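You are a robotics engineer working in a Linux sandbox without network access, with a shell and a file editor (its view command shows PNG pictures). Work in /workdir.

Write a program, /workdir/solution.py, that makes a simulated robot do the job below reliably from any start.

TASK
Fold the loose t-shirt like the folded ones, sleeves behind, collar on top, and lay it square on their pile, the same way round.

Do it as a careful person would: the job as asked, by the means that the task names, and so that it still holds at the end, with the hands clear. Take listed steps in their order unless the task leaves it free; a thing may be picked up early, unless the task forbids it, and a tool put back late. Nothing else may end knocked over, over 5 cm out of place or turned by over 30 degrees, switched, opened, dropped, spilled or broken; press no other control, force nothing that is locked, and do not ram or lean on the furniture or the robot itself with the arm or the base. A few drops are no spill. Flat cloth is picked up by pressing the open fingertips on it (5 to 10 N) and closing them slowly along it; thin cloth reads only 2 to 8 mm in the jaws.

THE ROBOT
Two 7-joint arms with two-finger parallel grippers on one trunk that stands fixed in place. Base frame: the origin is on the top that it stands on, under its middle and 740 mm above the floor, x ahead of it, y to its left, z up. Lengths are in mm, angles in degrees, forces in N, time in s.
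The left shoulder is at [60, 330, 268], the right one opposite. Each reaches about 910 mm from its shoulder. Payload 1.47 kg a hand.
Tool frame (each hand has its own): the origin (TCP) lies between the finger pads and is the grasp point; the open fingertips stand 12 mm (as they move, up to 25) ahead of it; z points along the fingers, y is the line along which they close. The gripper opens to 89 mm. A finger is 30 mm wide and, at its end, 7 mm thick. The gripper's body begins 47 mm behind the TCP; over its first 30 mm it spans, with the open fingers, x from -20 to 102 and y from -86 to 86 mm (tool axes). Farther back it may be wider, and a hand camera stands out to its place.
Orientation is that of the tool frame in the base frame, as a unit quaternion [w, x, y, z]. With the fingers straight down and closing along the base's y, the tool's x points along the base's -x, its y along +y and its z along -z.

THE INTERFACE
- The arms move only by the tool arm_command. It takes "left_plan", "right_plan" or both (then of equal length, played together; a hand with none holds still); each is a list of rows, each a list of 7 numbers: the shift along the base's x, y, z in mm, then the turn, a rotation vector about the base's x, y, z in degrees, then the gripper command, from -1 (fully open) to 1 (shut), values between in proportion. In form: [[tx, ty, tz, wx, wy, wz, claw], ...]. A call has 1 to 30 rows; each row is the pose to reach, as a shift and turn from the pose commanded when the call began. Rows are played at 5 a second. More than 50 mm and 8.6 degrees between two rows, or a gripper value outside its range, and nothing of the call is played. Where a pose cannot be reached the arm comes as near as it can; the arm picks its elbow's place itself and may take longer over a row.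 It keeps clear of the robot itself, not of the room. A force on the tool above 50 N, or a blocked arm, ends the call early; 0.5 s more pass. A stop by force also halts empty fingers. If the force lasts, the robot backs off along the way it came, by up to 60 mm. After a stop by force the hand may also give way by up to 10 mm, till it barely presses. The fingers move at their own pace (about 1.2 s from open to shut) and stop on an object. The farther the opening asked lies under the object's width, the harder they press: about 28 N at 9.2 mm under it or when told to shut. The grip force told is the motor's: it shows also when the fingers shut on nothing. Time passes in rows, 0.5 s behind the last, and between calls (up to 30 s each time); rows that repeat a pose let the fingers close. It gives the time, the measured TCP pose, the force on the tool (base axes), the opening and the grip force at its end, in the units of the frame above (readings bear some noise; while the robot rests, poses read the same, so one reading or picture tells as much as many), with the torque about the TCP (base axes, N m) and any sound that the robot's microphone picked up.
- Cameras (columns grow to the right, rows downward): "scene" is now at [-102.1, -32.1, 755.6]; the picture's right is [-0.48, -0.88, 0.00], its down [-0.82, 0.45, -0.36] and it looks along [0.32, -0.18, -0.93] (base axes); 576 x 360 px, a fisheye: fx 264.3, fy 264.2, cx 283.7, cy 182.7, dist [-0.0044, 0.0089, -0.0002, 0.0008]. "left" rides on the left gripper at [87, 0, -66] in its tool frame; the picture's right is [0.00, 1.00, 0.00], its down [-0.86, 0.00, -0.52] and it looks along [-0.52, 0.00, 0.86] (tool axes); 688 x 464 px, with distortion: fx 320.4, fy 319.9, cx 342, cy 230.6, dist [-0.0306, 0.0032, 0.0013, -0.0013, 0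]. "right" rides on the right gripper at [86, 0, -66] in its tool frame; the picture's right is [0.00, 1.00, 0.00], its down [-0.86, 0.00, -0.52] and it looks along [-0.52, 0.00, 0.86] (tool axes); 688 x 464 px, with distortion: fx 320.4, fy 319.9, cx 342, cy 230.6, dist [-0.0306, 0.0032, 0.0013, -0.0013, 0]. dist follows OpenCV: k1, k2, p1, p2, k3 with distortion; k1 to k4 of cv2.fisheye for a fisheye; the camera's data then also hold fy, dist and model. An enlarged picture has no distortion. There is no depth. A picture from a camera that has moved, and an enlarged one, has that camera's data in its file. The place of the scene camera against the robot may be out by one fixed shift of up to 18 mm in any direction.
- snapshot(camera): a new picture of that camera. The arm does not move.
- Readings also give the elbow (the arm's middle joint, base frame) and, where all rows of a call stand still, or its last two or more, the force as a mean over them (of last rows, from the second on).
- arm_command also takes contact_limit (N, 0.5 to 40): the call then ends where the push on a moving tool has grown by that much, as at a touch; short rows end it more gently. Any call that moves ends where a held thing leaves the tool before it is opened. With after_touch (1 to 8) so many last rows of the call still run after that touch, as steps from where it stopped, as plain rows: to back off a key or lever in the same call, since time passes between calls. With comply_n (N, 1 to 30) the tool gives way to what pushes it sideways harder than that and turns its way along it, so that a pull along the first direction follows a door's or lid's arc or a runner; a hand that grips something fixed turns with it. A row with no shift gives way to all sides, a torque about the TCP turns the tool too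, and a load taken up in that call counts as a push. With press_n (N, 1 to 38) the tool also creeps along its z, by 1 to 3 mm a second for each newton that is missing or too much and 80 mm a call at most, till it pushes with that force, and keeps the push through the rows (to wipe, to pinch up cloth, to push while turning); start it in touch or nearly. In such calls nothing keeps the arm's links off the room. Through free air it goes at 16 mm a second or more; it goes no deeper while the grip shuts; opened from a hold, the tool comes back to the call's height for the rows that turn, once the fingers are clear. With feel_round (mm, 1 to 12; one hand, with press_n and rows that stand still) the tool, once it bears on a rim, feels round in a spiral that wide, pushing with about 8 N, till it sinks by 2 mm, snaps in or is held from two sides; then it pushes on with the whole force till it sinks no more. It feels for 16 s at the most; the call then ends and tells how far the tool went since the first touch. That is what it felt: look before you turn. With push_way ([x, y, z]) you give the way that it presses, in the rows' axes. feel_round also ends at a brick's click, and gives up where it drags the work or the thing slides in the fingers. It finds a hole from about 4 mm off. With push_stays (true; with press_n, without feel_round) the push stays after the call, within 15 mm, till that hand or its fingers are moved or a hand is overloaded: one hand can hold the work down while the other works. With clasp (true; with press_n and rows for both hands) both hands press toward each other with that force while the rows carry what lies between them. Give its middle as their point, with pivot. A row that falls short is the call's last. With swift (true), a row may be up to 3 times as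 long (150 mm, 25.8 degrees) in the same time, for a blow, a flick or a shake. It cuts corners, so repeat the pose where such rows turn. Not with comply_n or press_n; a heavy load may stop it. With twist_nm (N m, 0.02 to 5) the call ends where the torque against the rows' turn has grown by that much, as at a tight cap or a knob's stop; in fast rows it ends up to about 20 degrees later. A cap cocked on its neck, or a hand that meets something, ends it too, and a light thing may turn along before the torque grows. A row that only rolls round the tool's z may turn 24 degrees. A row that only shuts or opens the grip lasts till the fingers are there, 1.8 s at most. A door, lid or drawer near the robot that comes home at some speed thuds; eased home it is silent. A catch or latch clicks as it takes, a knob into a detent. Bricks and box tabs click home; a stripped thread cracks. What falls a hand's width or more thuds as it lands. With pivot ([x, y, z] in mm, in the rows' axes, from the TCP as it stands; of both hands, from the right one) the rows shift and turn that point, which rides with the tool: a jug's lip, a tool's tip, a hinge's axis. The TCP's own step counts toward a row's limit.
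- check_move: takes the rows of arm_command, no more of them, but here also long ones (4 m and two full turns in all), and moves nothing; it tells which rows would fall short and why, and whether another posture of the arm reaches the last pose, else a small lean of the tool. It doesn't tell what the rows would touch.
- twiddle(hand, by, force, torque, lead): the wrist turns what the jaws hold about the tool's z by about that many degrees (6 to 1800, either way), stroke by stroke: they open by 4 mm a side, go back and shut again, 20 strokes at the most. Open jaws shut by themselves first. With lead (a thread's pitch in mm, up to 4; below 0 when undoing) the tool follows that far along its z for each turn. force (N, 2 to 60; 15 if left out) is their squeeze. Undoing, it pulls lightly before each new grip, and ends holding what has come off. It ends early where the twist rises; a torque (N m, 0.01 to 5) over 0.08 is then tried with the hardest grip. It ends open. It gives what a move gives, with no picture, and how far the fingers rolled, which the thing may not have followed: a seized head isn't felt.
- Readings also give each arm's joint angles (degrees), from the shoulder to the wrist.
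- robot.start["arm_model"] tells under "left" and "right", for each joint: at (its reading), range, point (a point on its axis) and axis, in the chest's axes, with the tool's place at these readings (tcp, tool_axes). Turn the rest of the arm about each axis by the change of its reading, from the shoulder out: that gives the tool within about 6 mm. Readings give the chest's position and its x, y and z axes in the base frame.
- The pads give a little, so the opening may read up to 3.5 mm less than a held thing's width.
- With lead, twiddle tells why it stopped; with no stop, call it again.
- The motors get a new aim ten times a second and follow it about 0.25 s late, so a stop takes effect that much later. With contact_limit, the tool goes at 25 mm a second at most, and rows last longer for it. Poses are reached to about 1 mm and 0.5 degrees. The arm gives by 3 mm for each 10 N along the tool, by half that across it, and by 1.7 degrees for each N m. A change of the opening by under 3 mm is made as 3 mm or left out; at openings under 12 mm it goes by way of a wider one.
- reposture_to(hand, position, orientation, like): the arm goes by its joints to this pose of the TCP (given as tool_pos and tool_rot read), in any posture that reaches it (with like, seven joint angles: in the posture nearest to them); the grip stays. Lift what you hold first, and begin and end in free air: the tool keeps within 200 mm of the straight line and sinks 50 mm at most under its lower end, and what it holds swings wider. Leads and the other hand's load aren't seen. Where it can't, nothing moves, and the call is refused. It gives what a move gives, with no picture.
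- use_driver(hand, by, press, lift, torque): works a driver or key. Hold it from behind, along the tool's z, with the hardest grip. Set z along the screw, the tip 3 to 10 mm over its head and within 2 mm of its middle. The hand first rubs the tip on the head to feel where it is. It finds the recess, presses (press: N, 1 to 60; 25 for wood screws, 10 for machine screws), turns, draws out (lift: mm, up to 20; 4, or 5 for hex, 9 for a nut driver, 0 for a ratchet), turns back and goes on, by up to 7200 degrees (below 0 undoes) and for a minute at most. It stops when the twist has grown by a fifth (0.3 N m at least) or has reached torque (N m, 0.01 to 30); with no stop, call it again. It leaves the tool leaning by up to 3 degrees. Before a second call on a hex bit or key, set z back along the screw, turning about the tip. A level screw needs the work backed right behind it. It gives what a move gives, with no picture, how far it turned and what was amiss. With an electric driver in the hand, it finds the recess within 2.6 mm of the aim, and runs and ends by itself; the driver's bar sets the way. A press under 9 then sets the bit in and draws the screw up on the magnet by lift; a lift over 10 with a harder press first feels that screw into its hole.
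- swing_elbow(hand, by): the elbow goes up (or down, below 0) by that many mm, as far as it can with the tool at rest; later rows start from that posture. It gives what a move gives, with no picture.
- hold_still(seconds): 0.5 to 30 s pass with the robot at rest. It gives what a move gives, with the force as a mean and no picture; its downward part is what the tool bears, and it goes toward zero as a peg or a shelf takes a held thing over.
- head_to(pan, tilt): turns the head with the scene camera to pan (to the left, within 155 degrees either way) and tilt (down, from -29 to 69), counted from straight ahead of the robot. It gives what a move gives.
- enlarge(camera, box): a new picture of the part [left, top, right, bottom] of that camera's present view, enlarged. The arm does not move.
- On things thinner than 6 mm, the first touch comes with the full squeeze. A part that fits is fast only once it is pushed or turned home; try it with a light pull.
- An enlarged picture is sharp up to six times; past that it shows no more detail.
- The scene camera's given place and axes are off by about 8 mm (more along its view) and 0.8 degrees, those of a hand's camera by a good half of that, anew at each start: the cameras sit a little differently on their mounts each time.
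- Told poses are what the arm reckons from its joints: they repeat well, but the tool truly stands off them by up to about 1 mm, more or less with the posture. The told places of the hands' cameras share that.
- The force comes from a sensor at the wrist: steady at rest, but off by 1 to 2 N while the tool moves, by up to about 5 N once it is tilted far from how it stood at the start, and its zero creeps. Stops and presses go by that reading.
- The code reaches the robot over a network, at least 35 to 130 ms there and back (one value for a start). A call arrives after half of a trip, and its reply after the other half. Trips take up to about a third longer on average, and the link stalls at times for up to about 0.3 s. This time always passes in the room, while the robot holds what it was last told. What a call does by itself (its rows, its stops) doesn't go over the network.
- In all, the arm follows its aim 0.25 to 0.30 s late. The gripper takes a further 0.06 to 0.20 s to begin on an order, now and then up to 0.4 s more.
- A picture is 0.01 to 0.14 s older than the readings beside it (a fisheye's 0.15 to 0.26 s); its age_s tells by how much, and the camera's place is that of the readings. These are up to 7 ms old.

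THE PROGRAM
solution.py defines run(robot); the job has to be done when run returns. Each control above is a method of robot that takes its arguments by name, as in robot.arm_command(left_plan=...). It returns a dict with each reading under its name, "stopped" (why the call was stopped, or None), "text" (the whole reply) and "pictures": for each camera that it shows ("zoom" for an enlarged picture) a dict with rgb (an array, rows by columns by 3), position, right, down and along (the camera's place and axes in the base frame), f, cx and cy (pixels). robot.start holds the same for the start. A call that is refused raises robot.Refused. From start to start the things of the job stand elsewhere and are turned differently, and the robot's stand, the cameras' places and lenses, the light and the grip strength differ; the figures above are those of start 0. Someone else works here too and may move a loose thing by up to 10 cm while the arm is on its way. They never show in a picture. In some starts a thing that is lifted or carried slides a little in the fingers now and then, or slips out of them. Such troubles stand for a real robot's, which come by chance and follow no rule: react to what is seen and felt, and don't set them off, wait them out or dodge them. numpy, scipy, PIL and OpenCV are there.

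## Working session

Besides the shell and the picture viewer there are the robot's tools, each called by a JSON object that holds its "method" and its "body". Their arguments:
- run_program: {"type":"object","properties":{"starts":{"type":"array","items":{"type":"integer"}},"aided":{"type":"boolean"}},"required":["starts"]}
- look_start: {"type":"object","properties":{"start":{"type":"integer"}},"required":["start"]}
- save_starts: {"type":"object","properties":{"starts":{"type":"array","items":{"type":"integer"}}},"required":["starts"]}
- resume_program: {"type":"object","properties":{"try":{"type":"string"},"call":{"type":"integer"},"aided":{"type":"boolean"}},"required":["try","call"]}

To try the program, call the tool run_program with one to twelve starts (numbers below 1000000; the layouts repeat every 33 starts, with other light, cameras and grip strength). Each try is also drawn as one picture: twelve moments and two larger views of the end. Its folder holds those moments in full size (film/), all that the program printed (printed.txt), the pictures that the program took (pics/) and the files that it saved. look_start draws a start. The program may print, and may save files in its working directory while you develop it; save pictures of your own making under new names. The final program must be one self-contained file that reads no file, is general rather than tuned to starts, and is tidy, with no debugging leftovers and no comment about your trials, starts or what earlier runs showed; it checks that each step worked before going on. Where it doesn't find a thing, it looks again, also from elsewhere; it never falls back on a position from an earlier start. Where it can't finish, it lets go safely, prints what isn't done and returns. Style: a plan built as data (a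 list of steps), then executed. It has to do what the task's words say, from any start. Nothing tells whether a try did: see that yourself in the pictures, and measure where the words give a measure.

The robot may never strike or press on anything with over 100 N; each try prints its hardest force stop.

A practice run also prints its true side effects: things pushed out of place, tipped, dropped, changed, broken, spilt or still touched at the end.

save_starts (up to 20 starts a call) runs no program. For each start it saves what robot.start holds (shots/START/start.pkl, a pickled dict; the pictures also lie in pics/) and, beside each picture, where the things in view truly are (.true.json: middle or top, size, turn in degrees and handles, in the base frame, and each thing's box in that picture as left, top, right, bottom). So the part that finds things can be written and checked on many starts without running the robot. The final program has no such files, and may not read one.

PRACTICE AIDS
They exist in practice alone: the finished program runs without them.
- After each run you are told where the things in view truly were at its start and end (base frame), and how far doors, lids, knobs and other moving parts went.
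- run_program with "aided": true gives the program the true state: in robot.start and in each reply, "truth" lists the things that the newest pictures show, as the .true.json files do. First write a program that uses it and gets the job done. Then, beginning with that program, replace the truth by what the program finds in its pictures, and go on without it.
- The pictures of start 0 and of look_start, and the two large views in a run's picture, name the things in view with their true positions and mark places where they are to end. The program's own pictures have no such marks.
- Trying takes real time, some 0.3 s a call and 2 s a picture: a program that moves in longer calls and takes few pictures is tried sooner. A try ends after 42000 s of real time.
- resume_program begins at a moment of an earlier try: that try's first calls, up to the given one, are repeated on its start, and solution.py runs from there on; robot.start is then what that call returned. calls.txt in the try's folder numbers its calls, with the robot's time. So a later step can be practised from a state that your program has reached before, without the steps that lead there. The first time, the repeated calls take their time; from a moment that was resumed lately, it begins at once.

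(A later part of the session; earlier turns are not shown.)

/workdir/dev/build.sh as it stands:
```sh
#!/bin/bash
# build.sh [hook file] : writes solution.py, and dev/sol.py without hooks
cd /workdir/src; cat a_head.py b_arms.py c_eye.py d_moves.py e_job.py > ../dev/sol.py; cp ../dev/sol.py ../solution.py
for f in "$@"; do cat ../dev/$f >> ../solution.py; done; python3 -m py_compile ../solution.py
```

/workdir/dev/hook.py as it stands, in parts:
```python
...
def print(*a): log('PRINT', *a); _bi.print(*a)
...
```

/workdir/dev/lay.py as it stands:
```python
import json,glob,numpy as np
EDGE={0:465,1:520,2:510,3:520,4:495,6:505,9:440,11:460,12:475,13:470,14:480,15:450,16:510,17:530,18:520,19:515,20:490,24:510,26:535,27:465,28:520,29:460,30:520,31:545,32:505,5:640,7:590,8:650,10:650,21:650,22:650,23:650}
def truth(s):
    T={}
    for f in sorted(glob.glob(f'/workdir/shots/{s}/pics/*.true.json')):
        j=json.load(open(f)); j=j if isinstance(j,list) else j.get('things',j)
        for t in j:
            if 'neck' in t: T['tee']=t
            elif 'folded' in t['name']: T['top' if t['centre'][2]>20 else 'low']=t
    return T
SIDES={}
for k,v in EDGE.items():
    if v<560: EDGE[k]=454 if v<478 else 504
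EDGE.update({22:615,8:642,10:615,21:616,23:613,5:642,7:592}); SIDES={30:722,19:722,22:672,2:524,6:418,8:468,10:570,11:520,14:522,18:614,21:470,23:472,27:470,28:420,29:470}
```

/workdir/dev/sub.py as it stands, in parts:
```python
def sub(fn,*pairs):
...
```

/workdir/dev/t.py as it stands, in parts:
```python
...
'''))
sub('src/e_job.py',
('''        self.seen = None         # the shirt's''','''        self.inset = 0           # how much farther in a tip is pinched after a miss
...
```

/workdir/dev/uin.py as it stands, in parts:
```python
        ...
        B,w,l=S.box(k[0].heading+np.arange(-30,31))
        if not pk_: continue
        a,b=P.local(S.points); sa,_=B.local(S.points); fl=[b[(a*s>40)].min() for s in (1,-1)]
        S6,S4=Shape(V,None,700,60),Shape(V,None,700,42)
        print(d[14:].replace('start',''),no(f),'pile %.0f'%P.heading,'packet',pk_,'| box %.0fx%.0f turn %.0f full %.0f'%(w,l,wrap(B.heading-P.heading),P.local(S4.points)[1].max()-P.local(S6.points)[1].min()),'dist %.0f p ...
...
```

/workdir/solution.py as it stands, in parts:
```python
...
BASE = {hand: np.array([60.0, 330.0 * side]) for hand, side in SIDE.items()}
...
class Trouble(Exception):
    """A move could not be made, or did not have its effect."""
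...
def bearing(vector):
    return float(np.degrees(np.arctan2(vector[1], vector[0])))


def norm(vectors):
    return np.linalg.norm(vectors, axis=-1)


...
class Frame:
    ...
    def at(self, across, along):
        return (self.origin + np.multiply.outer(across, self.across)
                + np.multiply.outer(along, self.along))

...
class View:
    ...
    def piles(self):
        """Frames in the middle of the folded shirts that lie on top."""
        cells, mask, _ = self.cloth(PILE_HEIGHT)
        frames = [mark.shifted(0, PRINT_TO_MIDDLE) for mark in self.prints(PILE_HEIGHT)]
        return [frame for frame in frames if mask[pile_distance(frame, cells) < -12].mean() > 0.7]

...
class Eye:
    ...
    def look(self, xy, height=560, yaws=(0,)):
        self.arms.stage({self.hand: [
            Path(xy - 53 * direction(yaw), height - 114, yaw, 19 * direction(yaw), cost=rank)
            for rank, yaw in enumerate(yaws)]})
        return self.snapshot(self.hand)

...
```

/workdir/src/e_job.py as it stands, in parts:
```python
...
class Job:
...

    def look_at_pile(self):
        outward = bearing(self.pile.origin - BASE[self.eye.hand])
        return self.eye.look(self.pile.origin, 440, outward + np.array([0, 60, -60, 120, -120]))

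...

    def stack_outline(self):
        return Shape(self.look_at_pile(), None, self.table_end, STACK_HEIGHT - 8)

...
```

```bash
cd /workdir/dev; python3 - <<'EOF'
from sub import sub
sub('src/e_job.py',('    def look_at_pile(self','    def stack_outline','''    def look_at_pile(self, aside=0):
        yaws = bearing(self.pile.origin - BASE[self.eye.hand]) + np.array([0, 60, -60, 120, -120])
        return self.eye.look(self.pile.at(aside, 0), 440, yaws)

    def measure_pile(self):
        """Finds the pile anew near its last place, looking from other places if need be."""
        for aside in (0, 90, -90):
            with suppress(NoWay):
                for pile in self.look_at_pile(aside).piles():
                    if norm(pile.origin - self.pile.origin) < 130:
                        self.pile = pile
                        return
        raise Trouble("the pile is not to be seen")

'''))
s=open('uin.py').read()
s=s.replace("        if not pk_: continue\n","        if not pk_: continue\n        if P is None: print(d,no(f),'no pile frame'); continue\n"); open('uin.py','w').write(s)
EOF
bash build.sh; awk 'length>100' ../solution.py; python3 - <<'EOF'
import ast,re,collections
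src=open('/workdir/solution.py').read(); t=ast.parse(src)
words=collections.Counter(re.findall(r'\w+',src))
for n in ast.walk(t):
    if isinstance(n,(ast.FunctionDef,ast.ClassDef)):
        if words[n.name]<2: print('unused',n.name)
    if isinstance(n,ast.FunctionDef):
        st={x.id for x in ast.walk(n) if isinstance(x,ast.Name) and isinstance(x.ctx,ast.Store)}|{a.arg for a in n.args.args}
        ld={x.id for x in ast.walk(n) if isinstance(x,ast.Name) and isinstance(x.ctx,ast.Load)}
        if st-ld-{'_','self'}: print(n.name,st-ld)
    if isinstance(n,ast.Name) and words[n.id]<2: print('once',n.id)
EOF
(python3 mock.py 0 1 2 3 4 5 6 7 8 9 10 11 12 13 14 15 16 > /tmp/m1 & python3 mock.py 17 18 19 20 21 22 23 24 25 26 27 28 29 30 31 32 > /tmp/m2; wait); cat /tmp/m1 /tmp/m2 | sed 's/site.*tail([0-9,]*)//' | cut -c1-170; python3 uin.py 032 | tail -6
```

```text
unused run
once Exception
once filter
once bool
 0 (274,341)193>(315,355)188*  lay:9/3.0 flip:9/4.3/3.0 hflip:18/7.3 hflip:8/3.0/3.0 carry:7/1.6/3.3
 1 (321,390)170>(321,385)172  lay:7/3.0/3.0 flip:17/7.3 hflip:16/3.0/3.0 hflip:16/3.0/3.0 carry:8/2.2
 2 (253,151)191>(315,355)188*  lay:7/3.0/3.0 flip:17/7.3 hflip:16/3.0/3.0 hflip:16/3.0/3.0 carry:8/1.6/3.3
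 3 (198,157)189>(315,355)188*  flip:9/4.3/3.0 hflip:17/3.0/3.0 hflip:8/3.0/3.0 carry:8/1.6/3.3
 4 (279,409)175>(315,385)175  flip:9/3.0/4.3 hflip:8/3.0/3.0 hflip:17/3.0/3.0 carry:6/1.8/2.2
 5 (275,-282)357>(315,-345)357*  farlay:9/4.3/4.3 flip:13/4.3s/3.0 hflip:12/3.0/3.0 hflip:12/3.0/3.0 carry:6/1.2/3.0
 6 (190,120)180>(315,340)180*  lay:7/3.0/3.0 flip:17/7.3 hflip:16/3.0/3.0 hflip:17/3.0/3.0 carry:6/2.2 off:10ls
 7 (106,-542)359>(315,-385)359  sidelay:7/3.0 farlay:9/4.3/4.3 half:11/4.9/4.9 flip:13/3.0/4.3s hflip:22/3.0/7.3s hturn:8/3.0 hflip:22/7.3s/3.0 hturn:8/3.0
 8 (221,-165)2>(315,-343)2*  farlay:9/4.3/4.3 flip:13/3.0/4.3s hflip:12/3.0/3.0 hflip:12/3.0/3.0
 9 (166,545)157>(315,385)172  draw:14l/10.0 str:7 lay:16/3.0/7.3 flip:19/3.0/4.3 hflip:18/7.3 hflip:18/7.3 carry:6/2.2
10 (285,-226)23>(315,-355)8*  sidelay:7/3.0 farlay:9/4.3/4.3 half:8/3.0/3.0 flip:13/3.0/4.3s hflip:inf!!! fflip:7/3.0 hflip:inf!!! fflip:6/3.0 carry:7/2.5
11 (271,268)193>(315,355)188*  str:6 lay:16/3.0/7.3 flip:19/3.0/4.3 hflip:18/7.3 hflip:18/7.3 carry:8/1.6/3.3
12 (167,511)171>(315,385)172  str:7 lay:16/7.3/3.0 flip:19/4.3/3.0 hflip:18/7.3 hflip:18/7.3 carry:6/2.2
13 (185,550)160>(315,385)172  draw:7r/5.4 str:7 lay:16/7.3/3.0 flip:19/4.3/3.0 hflip:18/7.3 hflip:18/7.3 carry:6/2.2
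14 (259,145)176>(315,347)176*  lay:9/3.0/3.0 flip:17/7.3 hflip:16/3.0/3.0 hflip:17/3.0/3.0 carry:6/2.2 off:9ls
15 (169,523)198>(315,385)188  str:7 lay:16/3.0/7.3 flip:19/4.3/3.0 hflip:18/7.3 hflip:18/7.3 carry:8/1.6/3.3
16 (321,382)184>(321,382)184  flip:9/3.0/4.3 hflip:8/3.0/3.0 hflip:17/3.0/3.0 carry:8/2.9/3.3
17 (318,222)161>(318,355)172*  flip:9/4.3/3.0 hflip:17/3.0/3.0 hflip:8/3.0/3.0 carry:7/2.2
18 (275,258)152>(315,363)167*  lay:7/3.0/3.0 flip:17/7.3 hflip:16/3.0/3.0 hflip:16/3.0/3.0 carry:8/2.2
19 (252,482)175>(315,385)175  flip:9/3.0/4.3 hflip:8/3.0/3.0 hflip:17/3.0/3.0 carry:6/1.8/2.2
20 (212,513)167>(315,385)172  draw:6r/4.0 lay:10/3.0/3.0 flip:17/7.3 hflip:17/3.0/3.0 hflip:16/3.0/3.0 carry:8/2.2
21 (217,-117)27>(315,-361)12*  sidelay:7/3.0 farlay:9/4.3/4.3 half:8/3.0/3.0 flip:13/3.0/4.3s hflip:inf!!! fflip:7/3.0 hflip:inf!!! fflip:7/3.0 carry:7/3.4/1.6
22 (273,-402)347>(315,-385)352  sidelay:7/3.0 farlay:9/4.3/4.3 half:8/3.0/3.0 flip:13/3.0/4.3s hflip:inf!!! fflip:7/3.0 hflip:inf!!! fflip:7/3.0 carry:6/3.0/1.2
23 (219,-143)16>(315,-355)8*  sidelay:7/3.0 farlay:9/4.3/4.3 half:8/3.0/3.0 flip:13/3.0/4.3s hflip:inf!!! fflip:6/3.0 hflip:inf!!! fflip:6/3.0 carry:7/2.5
24 (300,341)158>(315,355)172*  lay:7/3.0/3.0 flip:17/7.3 hflip:16/3.0/3.0 hflip:16/3.0/3.0 carry:8/2.2
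032_409 168 pile 171 packet 173x227 c-3 | box 189x233 turn -1 full 243 dist 10 ptp 11 out 7 LRCF [4, 7, 5, 9, 10] print [6, -12, 4] r2.2
/workdir/runs/032_start410 24 no pile frame
032_410 485 pile 176 packet 170x211 c-10 | box 183x223 turn -3 full 234 dist 5 ptp 2 out 4 LRCF [3, 1, 5, -7, -2] print [4, -12, 2] r2.4
032_413 164 pile 172 packet 183x221 c-4 | box 187x230 turn 1 full 242 dist 8 ptp 5 out 4 LRCF [5, 0, 6, 8, 4] print [-4, -10, 4] r2.5
032_414 198 pile 167 packet 172x219 c-5 | box 183x225 turn 2 full 235 dist 9 ptp 3 out 6 LRCF [9, -5, 6, 0, 0] print [7, -10, 4] r2.5
032_415 169 pile 175 packet 181x227 c-1 | box 193x229 turn 2 full 242 dist 14 ptp 14 out 6 LRCF [14, 0, 5, 10, 5] print [1, -15, 5] r1.9Traceback (most recent call last):
  File "/workdir/dev/mock.py", line 55, in <module>
    for st in [int(a) for a in sys.argv[1:] if a.isdigit()] or sorted(EDGE): test(st,only)
                                                                             ~~~~^^^^^^^^^
  File "/workdir/dev/mock.py", line 16, in test
    T=truth(st); J=Job(Mock(st)); A=J.arms; pile=J.pile=Frame(T['top']['centre'][:2],T['top']['yaw']+90); walled=J.walled=pile.along[0]>0; end=J.table_end=EDGE[st]
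                       ~~~~^^^^
  File "/workdir/dev/mock.py", line 9, in __init__
    def __init__(s,st): s.start=pickle.load(open(f'/workdir/shots/{st}/start.pkl','rb'))
                                            ~~~~^^^^^^^^^^^^^^^^^^^^^^^^^^^^^^^^^^^^^^^
FileNotFoundError: [Errno 2] No such file or directory: '/workdir/shots/25/start.pkl'
```

```bash
cd /workdir/dev; python3 mock.py 26 27 28 29 30 31 32 | sed 's/site.*tail([0-9,]*)//' | cut -c1-170; ls ../runs | python3 -c "
import sys,collections
d=collections.defaultdict(list)
for l in sys.stdin:
    r,s=l.strip().split('_start')[:2] if '_start' in l else (0,0)
    s=str(s).split('_')[0]
    if r: d[int(s)%33].append((r,s))
print(d[25]); print(max(int(s) for v in d.values() for r,s in v)); print({k:[r for r,s in v if r>='027'] for k,v in sorted(d.items())})"
```

```text
26 (295,279)179>(315,341)179*  flip:9/4.3/3.0 hflip:17/3.0/3.0 hflip:8/3.0/3.0 carry:6/2.2 off:10ls
27 (266,210)200>(315,355)188*  str:6 lay:16/7.3/3.0 flip:19/4.3/3.0 hflip:18/7.3 hflip:18/7.3 carry:8/1.6/3.3
28 (233,68)165>(315,355)172*  lay:7/3.0/3.0 flip:17/7.3 hflip:16/3.0/3.0 hflip:16/3.0/3.0 carry:8/2.2
29 (216,169)188>(315,355)188*  str:6 lay:16/7.3/3.0 flip:19/3.0/4.3 hflip:18/7.3 hflip:18/7.3 carry:8/1.6/3.3
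30 (281,512)214>(315,385)199  lay:7/3.0/3.0 flip:17/7.3 hflip:16/3.0/3.0 hflip:16/3.0/3.0 carry:11/1.2/4.5
31 (237,141)171>(315,355)172*  lay:7/3.0/3.0 flip:17/7.3 hflip:16/3.0/3.0 hflip:16/3.0/3.0 carry:8/2.2
32 (265,154)160>(315,355)172*  lay:7/3.0/3.0 flip:17/7.3 hflip:16/3.0/3.0 hflip:16/3.0/3.0 carry:8/2.2
[('027', '256')]
415
{0: ['027', '030'], 1: ['028', '032'], 2: ['027', '030'], 3: ['029', '031', '032'], 4: ['028', '032'], 5: ['027', '028', '030', '031', '031', '032'], 6: ['029', '032'], 7: ['027', '029', '030', '031'], 8: ['027', '030', '031', '031'], 9: ['029', '032'], 10: ['028', '030'], 11: ['029', '031', '032'], 12: ['027', '030', '031', '031'], 13: ['028', '032'], 14: ['027', '032'], 15: ['028', '031'], 16: ['029', '030'], 17: ['029', '032'], 18: ['028', '032'], 19: ['029', '032'], 20: ['029', '031'], 21: ['027', '028', '030'], 22: ['028', '030'], 23: ['027', '029', '030'], 24: ['029'], 25: ['027'], 26: [], 27: ['028'], 28: ['027'], 29: ['028', '031'], 30: ['027', '028', '029', '030'], 31: [], 32: []}
```

View /workdir/view/a.png

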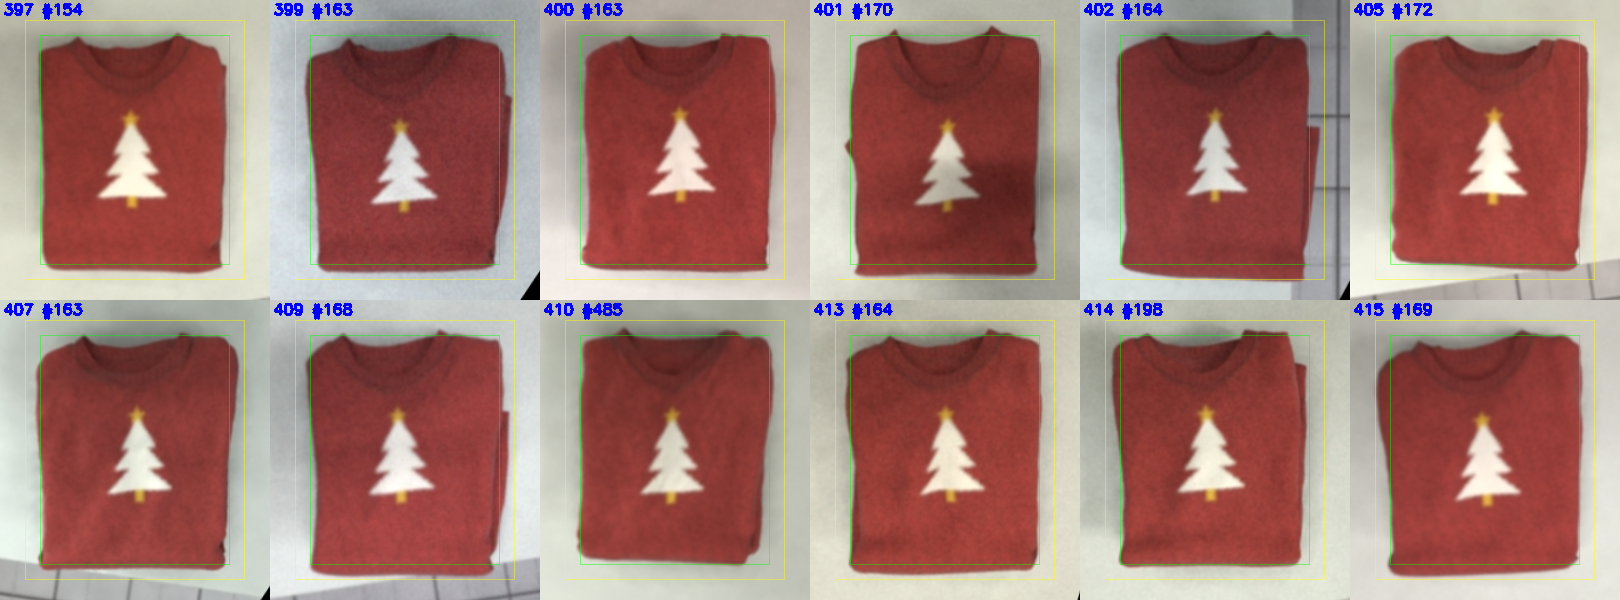

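```bash
cd /workdir; bash dev/build.sh; rm -rf dev/src033; cp -r src dev/src033; cp solution.py dev/solution033.py; tail -3 solution.py; wc -l solution.py
```

```text
        except (Trouble, robot.Refused) as trouble:
            print(f"Setback while letting go: {trouble}.")
    print("Not done:", "; ".join(name for name, _, _ in PLAN[step:]) + ".")
1433 solution.py
```

{"method": "run_program", "body": {"starts": [436,439,443,450,451,452,453,454,455,457,460,461]}}

```text
start 436: the program ran to its end; ended at 381 s after 166 calls; force stops 0; side effects: none; picture: runs/033_start436/film.png
truly, at the start (base frame, mm): embroidered red t-shirt middle [167.0, -159.0, 26.0], its own corners (two of the hem, then the upper outer ends) [[183.0, -170.0, 1.0], [164.0, -106.0, 1.0], [151.0, -66.0, 5.0], [213.0, -247.0, 1.0]], the middle of its top edge [195.0, -48.0, 1.0], 24% lying open; folded red t-shirt middle [106.0, -542.0, 31.0], turned -91.0 degrees; folded red t-shirt middle [104.0, -540.0, 10.0], turned -94.0 degrees
truly, at the end (base frame, mm): embroidered red t-shirt middle [100.0, -543.0, 55.0], its own corners (two of the hem, then the upper outer ends) [[175.0, -524.0, 50.0], [161.0, -564.0, 50.0], [141.0, -580.0, 51.0], [118.0, -475.0, 58.0]], the middle of its top edge [222.0, -536.0, 43.0], 29% lying open; folded red t-shirt middle [116.0, -548.0, 31.0], turned -89.0 degrees; folded red t-shirt middle [119.0, -545.0, 10.0], turned -91.0 degrees
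The shirt is folded and lies on the pile.

start 439: the program ran to its end; ended at 311 s after 145 calls; force stops 0; side effects: none; picture: runs/033_start439/film.png
truly, at the start (base frame, mm): embroidered red t-shirt middle [218.0, 79.0, 26.0], its own corners (two of the hem, then the upper outer ends) [[235.0, 73.0, 1.0], [200.0, 130.0, 1.0], [178.0, 165.0, 5.0], [285.0, 7.0, 1.0]], the middle of its top edge [215.0, 194.0, 1.0], 24% lying open; folded red t-shirt middle [285.0, -226.0, 31.0], turned -67.0 degrees; folded red t-shirt middle [282.0, -224.0, 10.0], turned -69.0 degrees
truly, at the end (base frame, mm): embroidered red t-shirt middle [273.0, -234.0, 56.0], its own corners (two of the hem, then the upper outer ends) [[337.0, -201.0, 47.0], [320.0, -242.0, 63.0], [318.0, -297.0, 55.0], [281.0, -167.0, 59.0]], the middle of its top edge [389.0, -205.0, 43.0], 28% lying open; folded red t-shirt middle [292.0, -236.0, 31.0], turned -78.0 degrees; folded red t-shirt middle [290.0, -228.0, 10.0], turned -80.0 degrees
The shirt is folded and lies on the pile.

start 443: the program ran to its end; ended at 306 s after 147 calls; force stops 0; side effects: none; picture: runs/033_start443/film.png
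truly, at the start (base frame, mm): embroidered red t-shirt middle [330.0, -102.0, 26.0], its own corners (two of the hem, then the upper outer ends) [[316.0, -90.0, 1.0], [326.0, -156.0, 1.0], [334.0, -197.0, 5.0], [296.0, -10.0, 1.0]], the middle of its top edge [289.0, -209.0, 1.0], 24% lying open; folded red t-shirt middle [259.0, 145.0, 31.0], turned 86.0 degrees; folded red t-shirt middle [260.0, 146.0, 10.0], turned 83.0 degrees
truly, at the end (base frame, mm): embroidered red t-shirt middle [262.0, 152.0, 56.0], its own corners (two of the hem, then the upper outer ends) [[196.0, 150.0, 60.0], [202.0, 180.0, 49.0], [221.0, 220.0, 50.0], [226.0, 78.0, 54.0]], the middle of its top edge [148.0, 144.0, 44.0], 27% lying open; folded red t-shirt middle [252.0, 155.0, 31.0], turned 88.0 degrees; folded red t-shirt middle [254.0, 154.0, 10.0], turned 87.0 degrees
The shirt is folded and lies on the pile.

start 450: the program ran to its end; ended at 2082 s after 862 calls; force stops 0; side effects: none; picture: runs/033_start450/film.png
truly, at the start (base frame, mm): embroidered red t-shirt middle [169.0, 118.0, 26.0], its own corners (two of the hem, then the upper outer ends) [[188.0, 115.0, 1.0], [143.0, 164.0, 1.0], [114.0, 195.0, 5.0], [249.0, 59.0, 1.0]], the middle of its top edge [146.0, 230.0, 1.0], 24% lying open; folded red t-shirt middle [217.0, -117.0, 31.0], turned -63.0 degrees; folded red t-shirt middle [214.0, -118.0, 10.0], turned -66.0 degrees
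truly, at the end (base frame, mm): embroidered red t-shirt middle [222.0, -115.0, 57.0], its own corners (two of the hem, then the upper outer ends) [[292.0, -61.0, 50.0], [278.0, -139.0, 45.0], [287.0, -127.0, 50.0], [230.0, -57.0, 62.0]], the middle of its top edge [329.0, -80.0, 44.0], 27% lying open; folded red t-shirt middle [238.0, -119.0, 31.0], turned -82.0 degrees
Setback while trying to fold the shoulders to the hem: the folded shirt does not match the pile.
The shirt was not hem laid: the cloth slipped out of the fingers.
Setback while trying to check that it lies square: the shirt did not lie square on the pile.
Setback while trying to check that it lies square: the shirt did not lie square on the pile.
The shirt is folded and lies on the pile.

start 451: the program ran to its end; ended at 1175 s after 500 calls; force stops 0; side effects: none; picture: runs/033_start451/film.png
truly, at the start (base frame, mm): embroidered red t-shirt middle [229.0, -42.0, 26.0], its own corners (two of the hem, then the upper outer ends) [[246.0, -51.0, 1.0], [220.0, 11.0, 1.0], [203.0, 49.0, 5.0], [285.0, -124.0, 1.0]], the middle of its top edge [244.0, 72.0, 1.0], 24% lying open; folded red t-shirt middle [273.0, -401.0, 31.0], turned -103.0 degrees; folded red t-shirt middle [271.0, -400.0, 10.0], turned -106.0 degrees
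truly, at the end (base frame, mm): embroidered red t-shirt middle [287.0, -399.0, 57.0], its own corners (two of the hem, then the upper outer ends) [[350.0, -364.0, 57.0], [351.0, -406.0, 64.0], [316.0, -489.0, 51.0], [338.0, -355.0, 68.0]], the middle of its top edge [400.0, -419.0, 43.0], 28% lying open; folded red t-shirt middle [302.0, -401.0, 31.0], turned -99.0 degrees; folded red t-shirt middle [301.0, -403.0, 10.0], turned -102.0 degrees
Setback while trying to fold the shoulders to the hem: the folded shirt does not match the pile.
The shirt was not stretched: stopped in row 1 (right hand): the held thing left the tool; the commanded pose is now the measured one.
The shirt is folded and lies on the pile.

start 452: the program ran to its end; ended at 704 s after 312 calls; force stops 0; side effects: none; picture: runs/033_start452/film.png
truly, at the start (base frame, mm): embroidered red t-shirt middle [177.0, 96.0, 26.0], its own corners (two of the hem, then the upper outer ends) [[192.0, 86.0, 1.0], [175.0, 150.0, 1.0], [163.0, 190.0, 5.0], [221.0, 8.0, 1.0]], the middle of its top edge [207.0, 207.0, 1.0], 24% lying open; folded red t-shirt middle [219.0, -143.0, 31.0], turned -74.0 degrees; folded red t-shirt middle [218.0, -135.0, 10.0], turned -77.0 degrees
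truly, at the end (base frame, mm): embroidered red t-shirt middle [235.0, -128.0, 56.0], its own corners (two of the hem, then the upper outer ends) [[305.0, -83.0, 51.0], [305.0, -148.0, 53.0], [295.0, -188.0, 58.0], [233.0, -81.0, 57.0]], the middle of its top edge [348.0, -107.0, 43.0], 28% lying open; folded red t-shirt middle [244.0, -131.0, 31.0], turned -83.0 degrees; folded red t-shirt middle [247.0, -124.0, 10.0], turned -84.0 degrees
Setback while trying to check that it lies square: the shirt did not lie square on the pile.
The shirt is folded and lies on the pile.

start 453: the program ran to its end; ended at 301 s after 139 calls; force stops 0; side effects: none; picture: runs/033_start453/film.png
truly, at the start (base frame, mm): embroidered red t-shirt middle [303.0, 35.0, 26.0], its own corners (two of the hem, then the upper outer ends) [[286.0, 44.0, 1.0], [312.0, -18.0, 1.0], [329.0, -56.0, 5.0], [248.0, 117.0, 1.0]], the middle of its top edge [288.0, -79.0, 1.0], 24% lying open; folded red t-shirt middle [300.0, 341.0, 31.0], turned 68.0 degrees; folded red t-shirt middle [302.0, 333.0, 10.0], turned 65.0 degrees
truly, at the end (base frame, mm): embroidered red t-shirt middle [321.0, 348.0, 56.0], its own corners (two of the hem, then the upper outer ends) [[251.0, 335.0, 49.0], [267.0, 375.0, 53.0], [284.0, 412.0, 60.0], [281.0, 275.0, 48.0]], the middle of its top edge [210.0, 360.0, 43.0], 27% lying open; folded red t-shirt middle [315.0, 354.0, 31.0], turned 81.0 degrees; folded red t-shirt middle [316.0, 356.0, 10.0], turned 78.0 degrees
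The shirt is folded and lies on the pile.

start 454: the program ran to its end; ended at 335 s after 147 calls; force stops 0; side effects: none; picture: runs/033_start454/film.png
truly, at the start (base frame, mm): embroidered red t-shirt middle [258.0, -216.0, 26.0], its own corners (two of the hem, then the upper outer ends) [[241.0, -209.0, 1.0], [273.0, -267.0, 1.0], [294.0, -304.0, 5.0], [195.0, -140.0, 1.0]], the middle of its top edge [255.0, -330.0, 1.0], 24% lying open; folded red t-shirt middle [242.0, 115.0, 31.0], turned 68.0 degrees; folded red t-shirt middle [244.0, 107.0, 10.0], turned 65.0 degrees
truly, at the end (base frame, mm): embroidered red t-shirt middle [247.0, 122.0, 56.0], its own corners (two of the hem, then the upper outer ends) [[189.0, 127.0, 52.0], [209.0, 171.0, 48.0], [199.0, 177.0, 43.0], [173.0, 59.0, 44.0]], the middle of its top edge [127.0, 139.0, 43.0], 30% lying open; folded red t-shirt middle [237.0, 124.0, 31.0], turned 83.0 degrees; folded red t-shirt middle [239.0, 128.0, 10.0], turned 82.0 degrees
The shirt is folded and lies on the pile.

start 455: the program ran to its end; ended at 300 s after 144 calls; force stops 0; side effects: none; picture: runs/033_start455/film.png
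truly, at the start (base frame, mm): embroidered red t-shirt middle [221.0, -115.0, 26.0], its own corners (two of the hem, then the upper outer ends) [[203.0, -110.0, 1.0], [240.0, -165.0, 1.0], [265.0, -200.0, 5.0], [150.0, -46.0, 1.0]], the middle of its top edge [229.0, -230.0, 1.0], 24% lying open; folded red t-shirt middle [295.0, 279.0, 31.0], turned 89.0 degrees; folded red t-shirt middle [296.0, 277.0, 10.0], turned 87.0 degrees
truly, at the end (base frame, mm): embroidered red t-shirt middle [327.0, 284.0, 56.0], its own corners (two of the hem, then the upper outer ends) [[260.0, 247.0, 52.0], [266.0, 288.0, 52.0], [253.0, 355.0, 52.0], [284.0, 223.0, 58.0]], the middle of its top edge [215.0, 267.0, 43.0], 27% lying open; folded red t-shirt middle [321.0, 290.0, 31.0], turned 93.0 degrees; folded red t-shirt middle [320.0, 286.0, 10.0], turned 92.0 degrees
The shirt is folded and lies on the pile.

start 457: the program ran to its end; ended at 326 s after 151 calls; force stops 0; side effects: none; picture: runs/033_start457/film.png
truly, at the start (base frame, mm): embroidered red t-shirt middle [331.0, -175.0, 26.0], its own corners (two of the hem, then the upper outer ends) [[313.0, -170.0, 1.0], [350.0, -225.0, 1.0], [374.0, -260.0, 5.0], [261.0, -105.0, 1.0]], the middle of its top edge [338.0, -290.0, 1.0], 24% lying open; folded red t-shirt middle [233.0, 68.0, 31.0], turned 75.0 degrees; folded red t-shirt middle [235.0, 65.0, 10.0], turned 72.0 degrees
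truly, at the end (base frame, mm): embroidered red t-shirt middle [232.0, 77.0, 55.0], its own corners (two of the hem, then the upper outer ends) [[148.0, 57.0, 51.0], [178.0, 108.0, 50.0], [198.0, 143.0, 51.0], [193.0, 32.0, 58.0]], the middle of its top edge [120.0, 83.0, 43.0], 27% lying open
The shirt is folded and lies on the pile.

start 460: the program ran to its end; ended at 602 s after 278 calls; force stops 0; side effects: none; picture: runs/033_start460/film.png
truly, at the start (base frame, mm): embroidered red t-shirt middle [332.0, -146.0, 26.0], its own corners (two of the hem, then the upper outer ends) [[317.0, -135.0, 1.0], [332.0, -200.0, 1.0], [343.0, -241.0, 5.0], [290.0, -57.0, 1.0]], the middle of its top edge [299.0, -256.0, 1.0], 24% lying open; folded red t-shirt middle [237.0, 141.0, 31.0], turned 81.0 degrees; folded red t-shirt middle [238.0, 143.0, 10.0], turned 79.0 degrees
truly, at the end (base frame, mm): embroidered red t-shirt middle [245.0, 143.0, 57.0], its own corners (two of the hem, then the upper outer ends) [[166.0, 131.0, 52.0], [183.0, 185.0, 53.0], [195.0, 203.0, 60.0], [177.0, 96.0, 61.0]], the middle of its top edge [139.0, 149.0, 43.0], 26% lying open; folded red t-shirt middle [238.0, 149.0, 31.0], turned 84.0 degrees; folded red t-shirt middle [239.0, 152.0, 10.0], turned 82.0 degrees
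Setback while trying to fold the shoulders to the hem: the folded shirt does not match the pile.
The shirt is folded and lies on the pile.

start 461: the program ran to its end; ended at 1461 s after 641 calls; force stops 0; side effects: none; picture: runs/033_start461/film.png
truly, at the start (base frame, mm): embroidered red t-shirt middle [225.0, -159.0, 26.0], its own corners (two of the hem, then the upper outer ends) [[211.0, -146.0, 1.0], [219.0, -213.0, 1.0], [225.0, -254.0, 5.0], [194.0, -65.0, 1.0]], the middle of its top edge [179.0, -265.0, 1.0], 24% lying open; folded red t-shirt middle [265.0, 154.0, 31.0], turned 70.0 degrees; folded red t-shirt middle [267.0, 148.0, 10.0], turned 67.0 degrees
truly, at the end (base frame, mm): embroidered red t-shirt middle [296.0, 157.0, 58.0], its own corners (two of the hem, then the upper outer ends) [[247.0, 140.0, 58.0], [245.0, 176.0, 53.0], [244.0, 236.0, 60.0], [275.0, 111.0, 60.0]], the middle of its top edge [182.0, 167.0, 43.0], 27% lying open; folded red t-shirt middle [290.0, 161.0, 31.0], turned 84.0 degrees; folded red t-shirt middle [292.0, 163.0, 10.0], turned 83.0 degrees
Setback while trying to fold the shoulders to the hem: the folded shirt does not match the pile.
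Setback while trying to check that it lies square: the shirt did not lie square on the pile.
Setback while trying to check that it lies square: the shirt did not lie square on the pile.
The shirt is folded and lies on the pile.
```

```bash
cd /workdir/dev; cmp ../solution.py solution033.py; python3 uin.py 033; cp ../view/a.png ../view/b.png; cat ends.py; python3 ends.py 033
```

```text
033_436 185 pile -0 packet 184x221 c5 | box 191x229 turn 1 full 244 dist 10 ptp 16 out 10 LRCF [5, 8, 10, 4, 3] print [3, -23, 3] r2.5
033_439 168 pile 9 packet 168x224 c9 | box 181x231 turn 0 full 245 dist 12 ptp -0 out 4 LRCF [2, -4, 4, 10, 12] print [5, -27, 3] r2.9
/workdir/runs/033_start443 23 no pile frame
033_443 163 pile 176 packet 179x226 c-3 | box 182x226 turn 1 full 237 dist 5 ptp 0 out 5 LRCF [3, -1, 4, 5, 3] print [5, -12, 3] r1.9
/workdir/runs/033_start450 24 no pile frame
/workdir/runs/033_start450 27 no pile frame
/workdir/runs/033_start450 29 no pile frame
033_450 420 pile 12 packet 169x227 c5 | box 185x233 turn 0 full 250 dist 17 ptp 9 out 7 LRCF [9, 0, 3, 12, 17] print [6, -24, 2] r6.0
033_450 650 pile 9 packet 194x217 c3 | box 200x221 turn 3 full 237 dist 24 ptp 31 out 14 LRCF [5, 24, 4, -2, 5] print [-6, -26, 5] r3.5
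033_450 917 pile 9 packet 170x219 c1 | box 186x224 turn -1 full 239 dist 10 ptp 6 out 5 LRCF [3, 3, 1, 4, 10] print [3, -24, 6] r2.3
033_451 544 pile -8 packet 185x214 c3 | box 191x221 turn -1 full 232 dist 6 ptp 8 out 4 LRCF [2, 6, -1, 3, 3] print [-10, -24, 2] r2.5
/workdir/runs/033_start452 24 no pile frame
/workdir/runs/033_start452 27 no pile frame
/workdir/runs/033_start452 29 no pile frame
033_452 169 pile 8 packet 185x214 c3 | box 198x224 turn 2 full 238 dist 14 ptp 28 out 13 LRCF [13, 14, 6, 1, 5] print [6, -27, 7] r3.9
033_452 343 pile 7 packet 168x213 c3 | box 185x222 turn -2 full 232 dist 7 ptp 5 out 6 LRCF [3, 7, 6, -3, -3] print [2, -27, 2] r3.6
033_453 169 pile 171 packet 174x217 c-6 | box 181x223 turn 1 full 235 dist 5 ptp -1 out 4 LRCF [4, -5, 5, 1, -1] print [2, -10, 3] r1.9
033_454 164 pile 172 packet 184x222 c-8 | box 192x232 turn -0 full 241 dist 14 ptp 17 out 10 LRCF [3, 14, 5, 1, 8] print [3, -6, 0] r2.0
033_455 168 pile 180 packet 173x204 c-8 | box 180x224 turn 1 full 236 dist 9 ptp -1 out 6 LRCF [6, -7, 9, -2, -2] print [8, -18, 5] r2.0
/workdir/runs/033_start457 23 no pile frame
/workdir/runs/033_start457 26 no pile frame
/workdir/runs/033_start457 28 no pile frame
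033_457 168 pile 172 packet 174x223 c-0 | box 184x225 turn 1 full 238 dist 12 ptp 12 out 12 LRCF [-2, 12, 5, -1, 6] print [2, -14, 3] r2.0
033_460 308 pile 173 packet 174x218 c-1 | box 181x223 turn -2 full 232 dist 5 ptp 2 out 6 LRCF [2, -1, -1, 0, 5] print [1, -17, 1] r2.9
033_461 341 pile 172 packet 188x205 c-8 | box 177x228 turn -1 full 238 dist 10 ptp 9 out 14 LRCF [10, -1, 8, 1, -5] print [-1, -10, 2] r2.9
033_461 532 pile 172 packet 185x214 c-3 | box 193x223 turn 2 full 231 dist 16 ptp 23 out 11 LRCF [16, 5, 1, 2, 2] print [-1, -20, 3] r2.2
033_461 694 pile 172 packet 176x215 c-6 | box 182x223 turn 2 full 235 dist 7 ptp 2 out 5 LRCF [5, -3, 7, 0, -4] print [1, -12, 4] r2.3
"""ends.py run [start=x,y,yaw ...]: last hand picture of each try, rectified, with the pile's rectangle (true if given, else fitted)"""
import sys; from rl import *; import sol
run=sys.argv[1]; T={a.split('=')[0]:eval(a.split('=')[1]) for a in sys.argv[2:]}; ims=[]
for d in sorted(glob.glob(f'/workdir/runs/{run}_start*'),key=lambda d:int(d.split('start')[-1])):
    s=d.split('start')[-1]; f=sorted(glob.glob(d+'/pics/*.png'),key=lambda f:int(f.split('/')[-1].split('_')[0]))[-1]; V=View(load(f))
    S=Shape(V,None,700,50); k=S.prints(58)
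    B,w,l=S.box((k[0].heading if k else 180)+np.arange(-30,31))
    P=Frame(T[s][:2],T[s][2]+90) if s in T else B
    a,b=P.local(S.points); ba,bb=B.local(S.points)
    print(s,'box %.0fx%.0f ptp %.0fx%.0f'%(w,l,np.ptp(ba),np.ptp(bb)),'beyond pile',np.round([a.max()-94.5,-a.min()-94.5,b.max()-114.5,-b.min()-114.5]),'print',k and np.round([*P.local(k[0].origin),wrap(k[0].heading-P.heading)]),'rough %.1f'%V.roughness(B),'' if s in T else '(fitted)')
    sol.CELL=0.8; c,col=V.colours(P.origin,230,50); sol.CELL=2
    im=np.clip(col*215/max(np.percentile(col,85),30),0,255).astype(np.uint8)[::-1,::-1,::-1].copy(); n=len(im)
    im=cv2.warpAffine(im,cv2.getRotationMatrix2D((n/2,n/2),-P.heading,1),(n,n))
    for m,colr in ((0,(0,255,0)),(15,(0,255,255))):
        o=im.copy(); cv2.rectangle(o,(int(n/2-(94.5+m)/.8),int(n/2-(114.5+m)/.8)),(int(n/2+(94.5+m)/.8),int(n/2+(114.5+m)/.8)),colr,1); im=cv2.addWeighted(im,.55,o,.45,0)
    im=im[n//2-195:n//2+195,n//2-170:n//2+170].copy(); cv2.putText(im,s,(3,16),0,.55,(255,0,0),2); ims.append(im)
ims+=[ims[0]*0]*(-len(ims)%4)
cv2.imwrite('/workdir/view/a.png',np.vstack([np.hstack(ims[i:i+4]) for i in range(0,len(ims),4)]))
436 box 186x223 ptp 199x236 beyond pile [ 3.  7.  8. -2.] print [  2. -18.   2.] rough 2.6 (fitted)
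439 box 182x233 ptp 188x247 beyond pile [-0. -1. 14.  4.] print [  2. -19.   3.] rough 2.1 (fitted)
443 box 178x224 ptp 186x232 beyond pile [-2. -2.  5. -2.] print [ 6. -7.  1.] rough 1.8 (fitted)
450 box 183x220 ptp 190x235 beyond pile [ 0.  1.  7. -1.] print [  1. -15.   7.] rough 2.2 (fitted)
451 box 188x217 ptp 194x230 beyond pile [ 3.  1.  5. -4.] print [ -8. -16.   3.] rough 2.5 (fitted)
452 box 183x220 ptp 192x234 beyond pile [-0.  3.  7. -2.] print [  1. -27.   4.] rough 2.6 (fitted)
453 box 180x222 ptp 188x231 beyond pile [-1. -0.  5. -2.] print [-0. -8.  1.] rough 2.0 (fitted)
454 box 192x233 ptp 207x243 beyond pile [ 6. 12.  7.  7.] print [ 5. -4.  0.] rough 1.9 (fitted)
455 box 177x220 ptp 184x231 beyond pile [-3. -3.  5. -3.] print [  5. -17.   3.] rough 1.9 (fitted)
457 box 181x222 ptp 198x234 beyond pile [1. 8. 4. 1.] print [ 4. -9.  2.] rough 3.2 (fitted)
460 box 179x221 ptp 188x230 beyond pile [-0. -1.  2. -2.] print [ -1. -12.   3.] rough 2.7 (fitted)
461 box 178x220 ptp 187x230 beyond pile [-1. -1.  4. -3.] print [ -2. -12.   4.] rough 2.3 (fitted)
```

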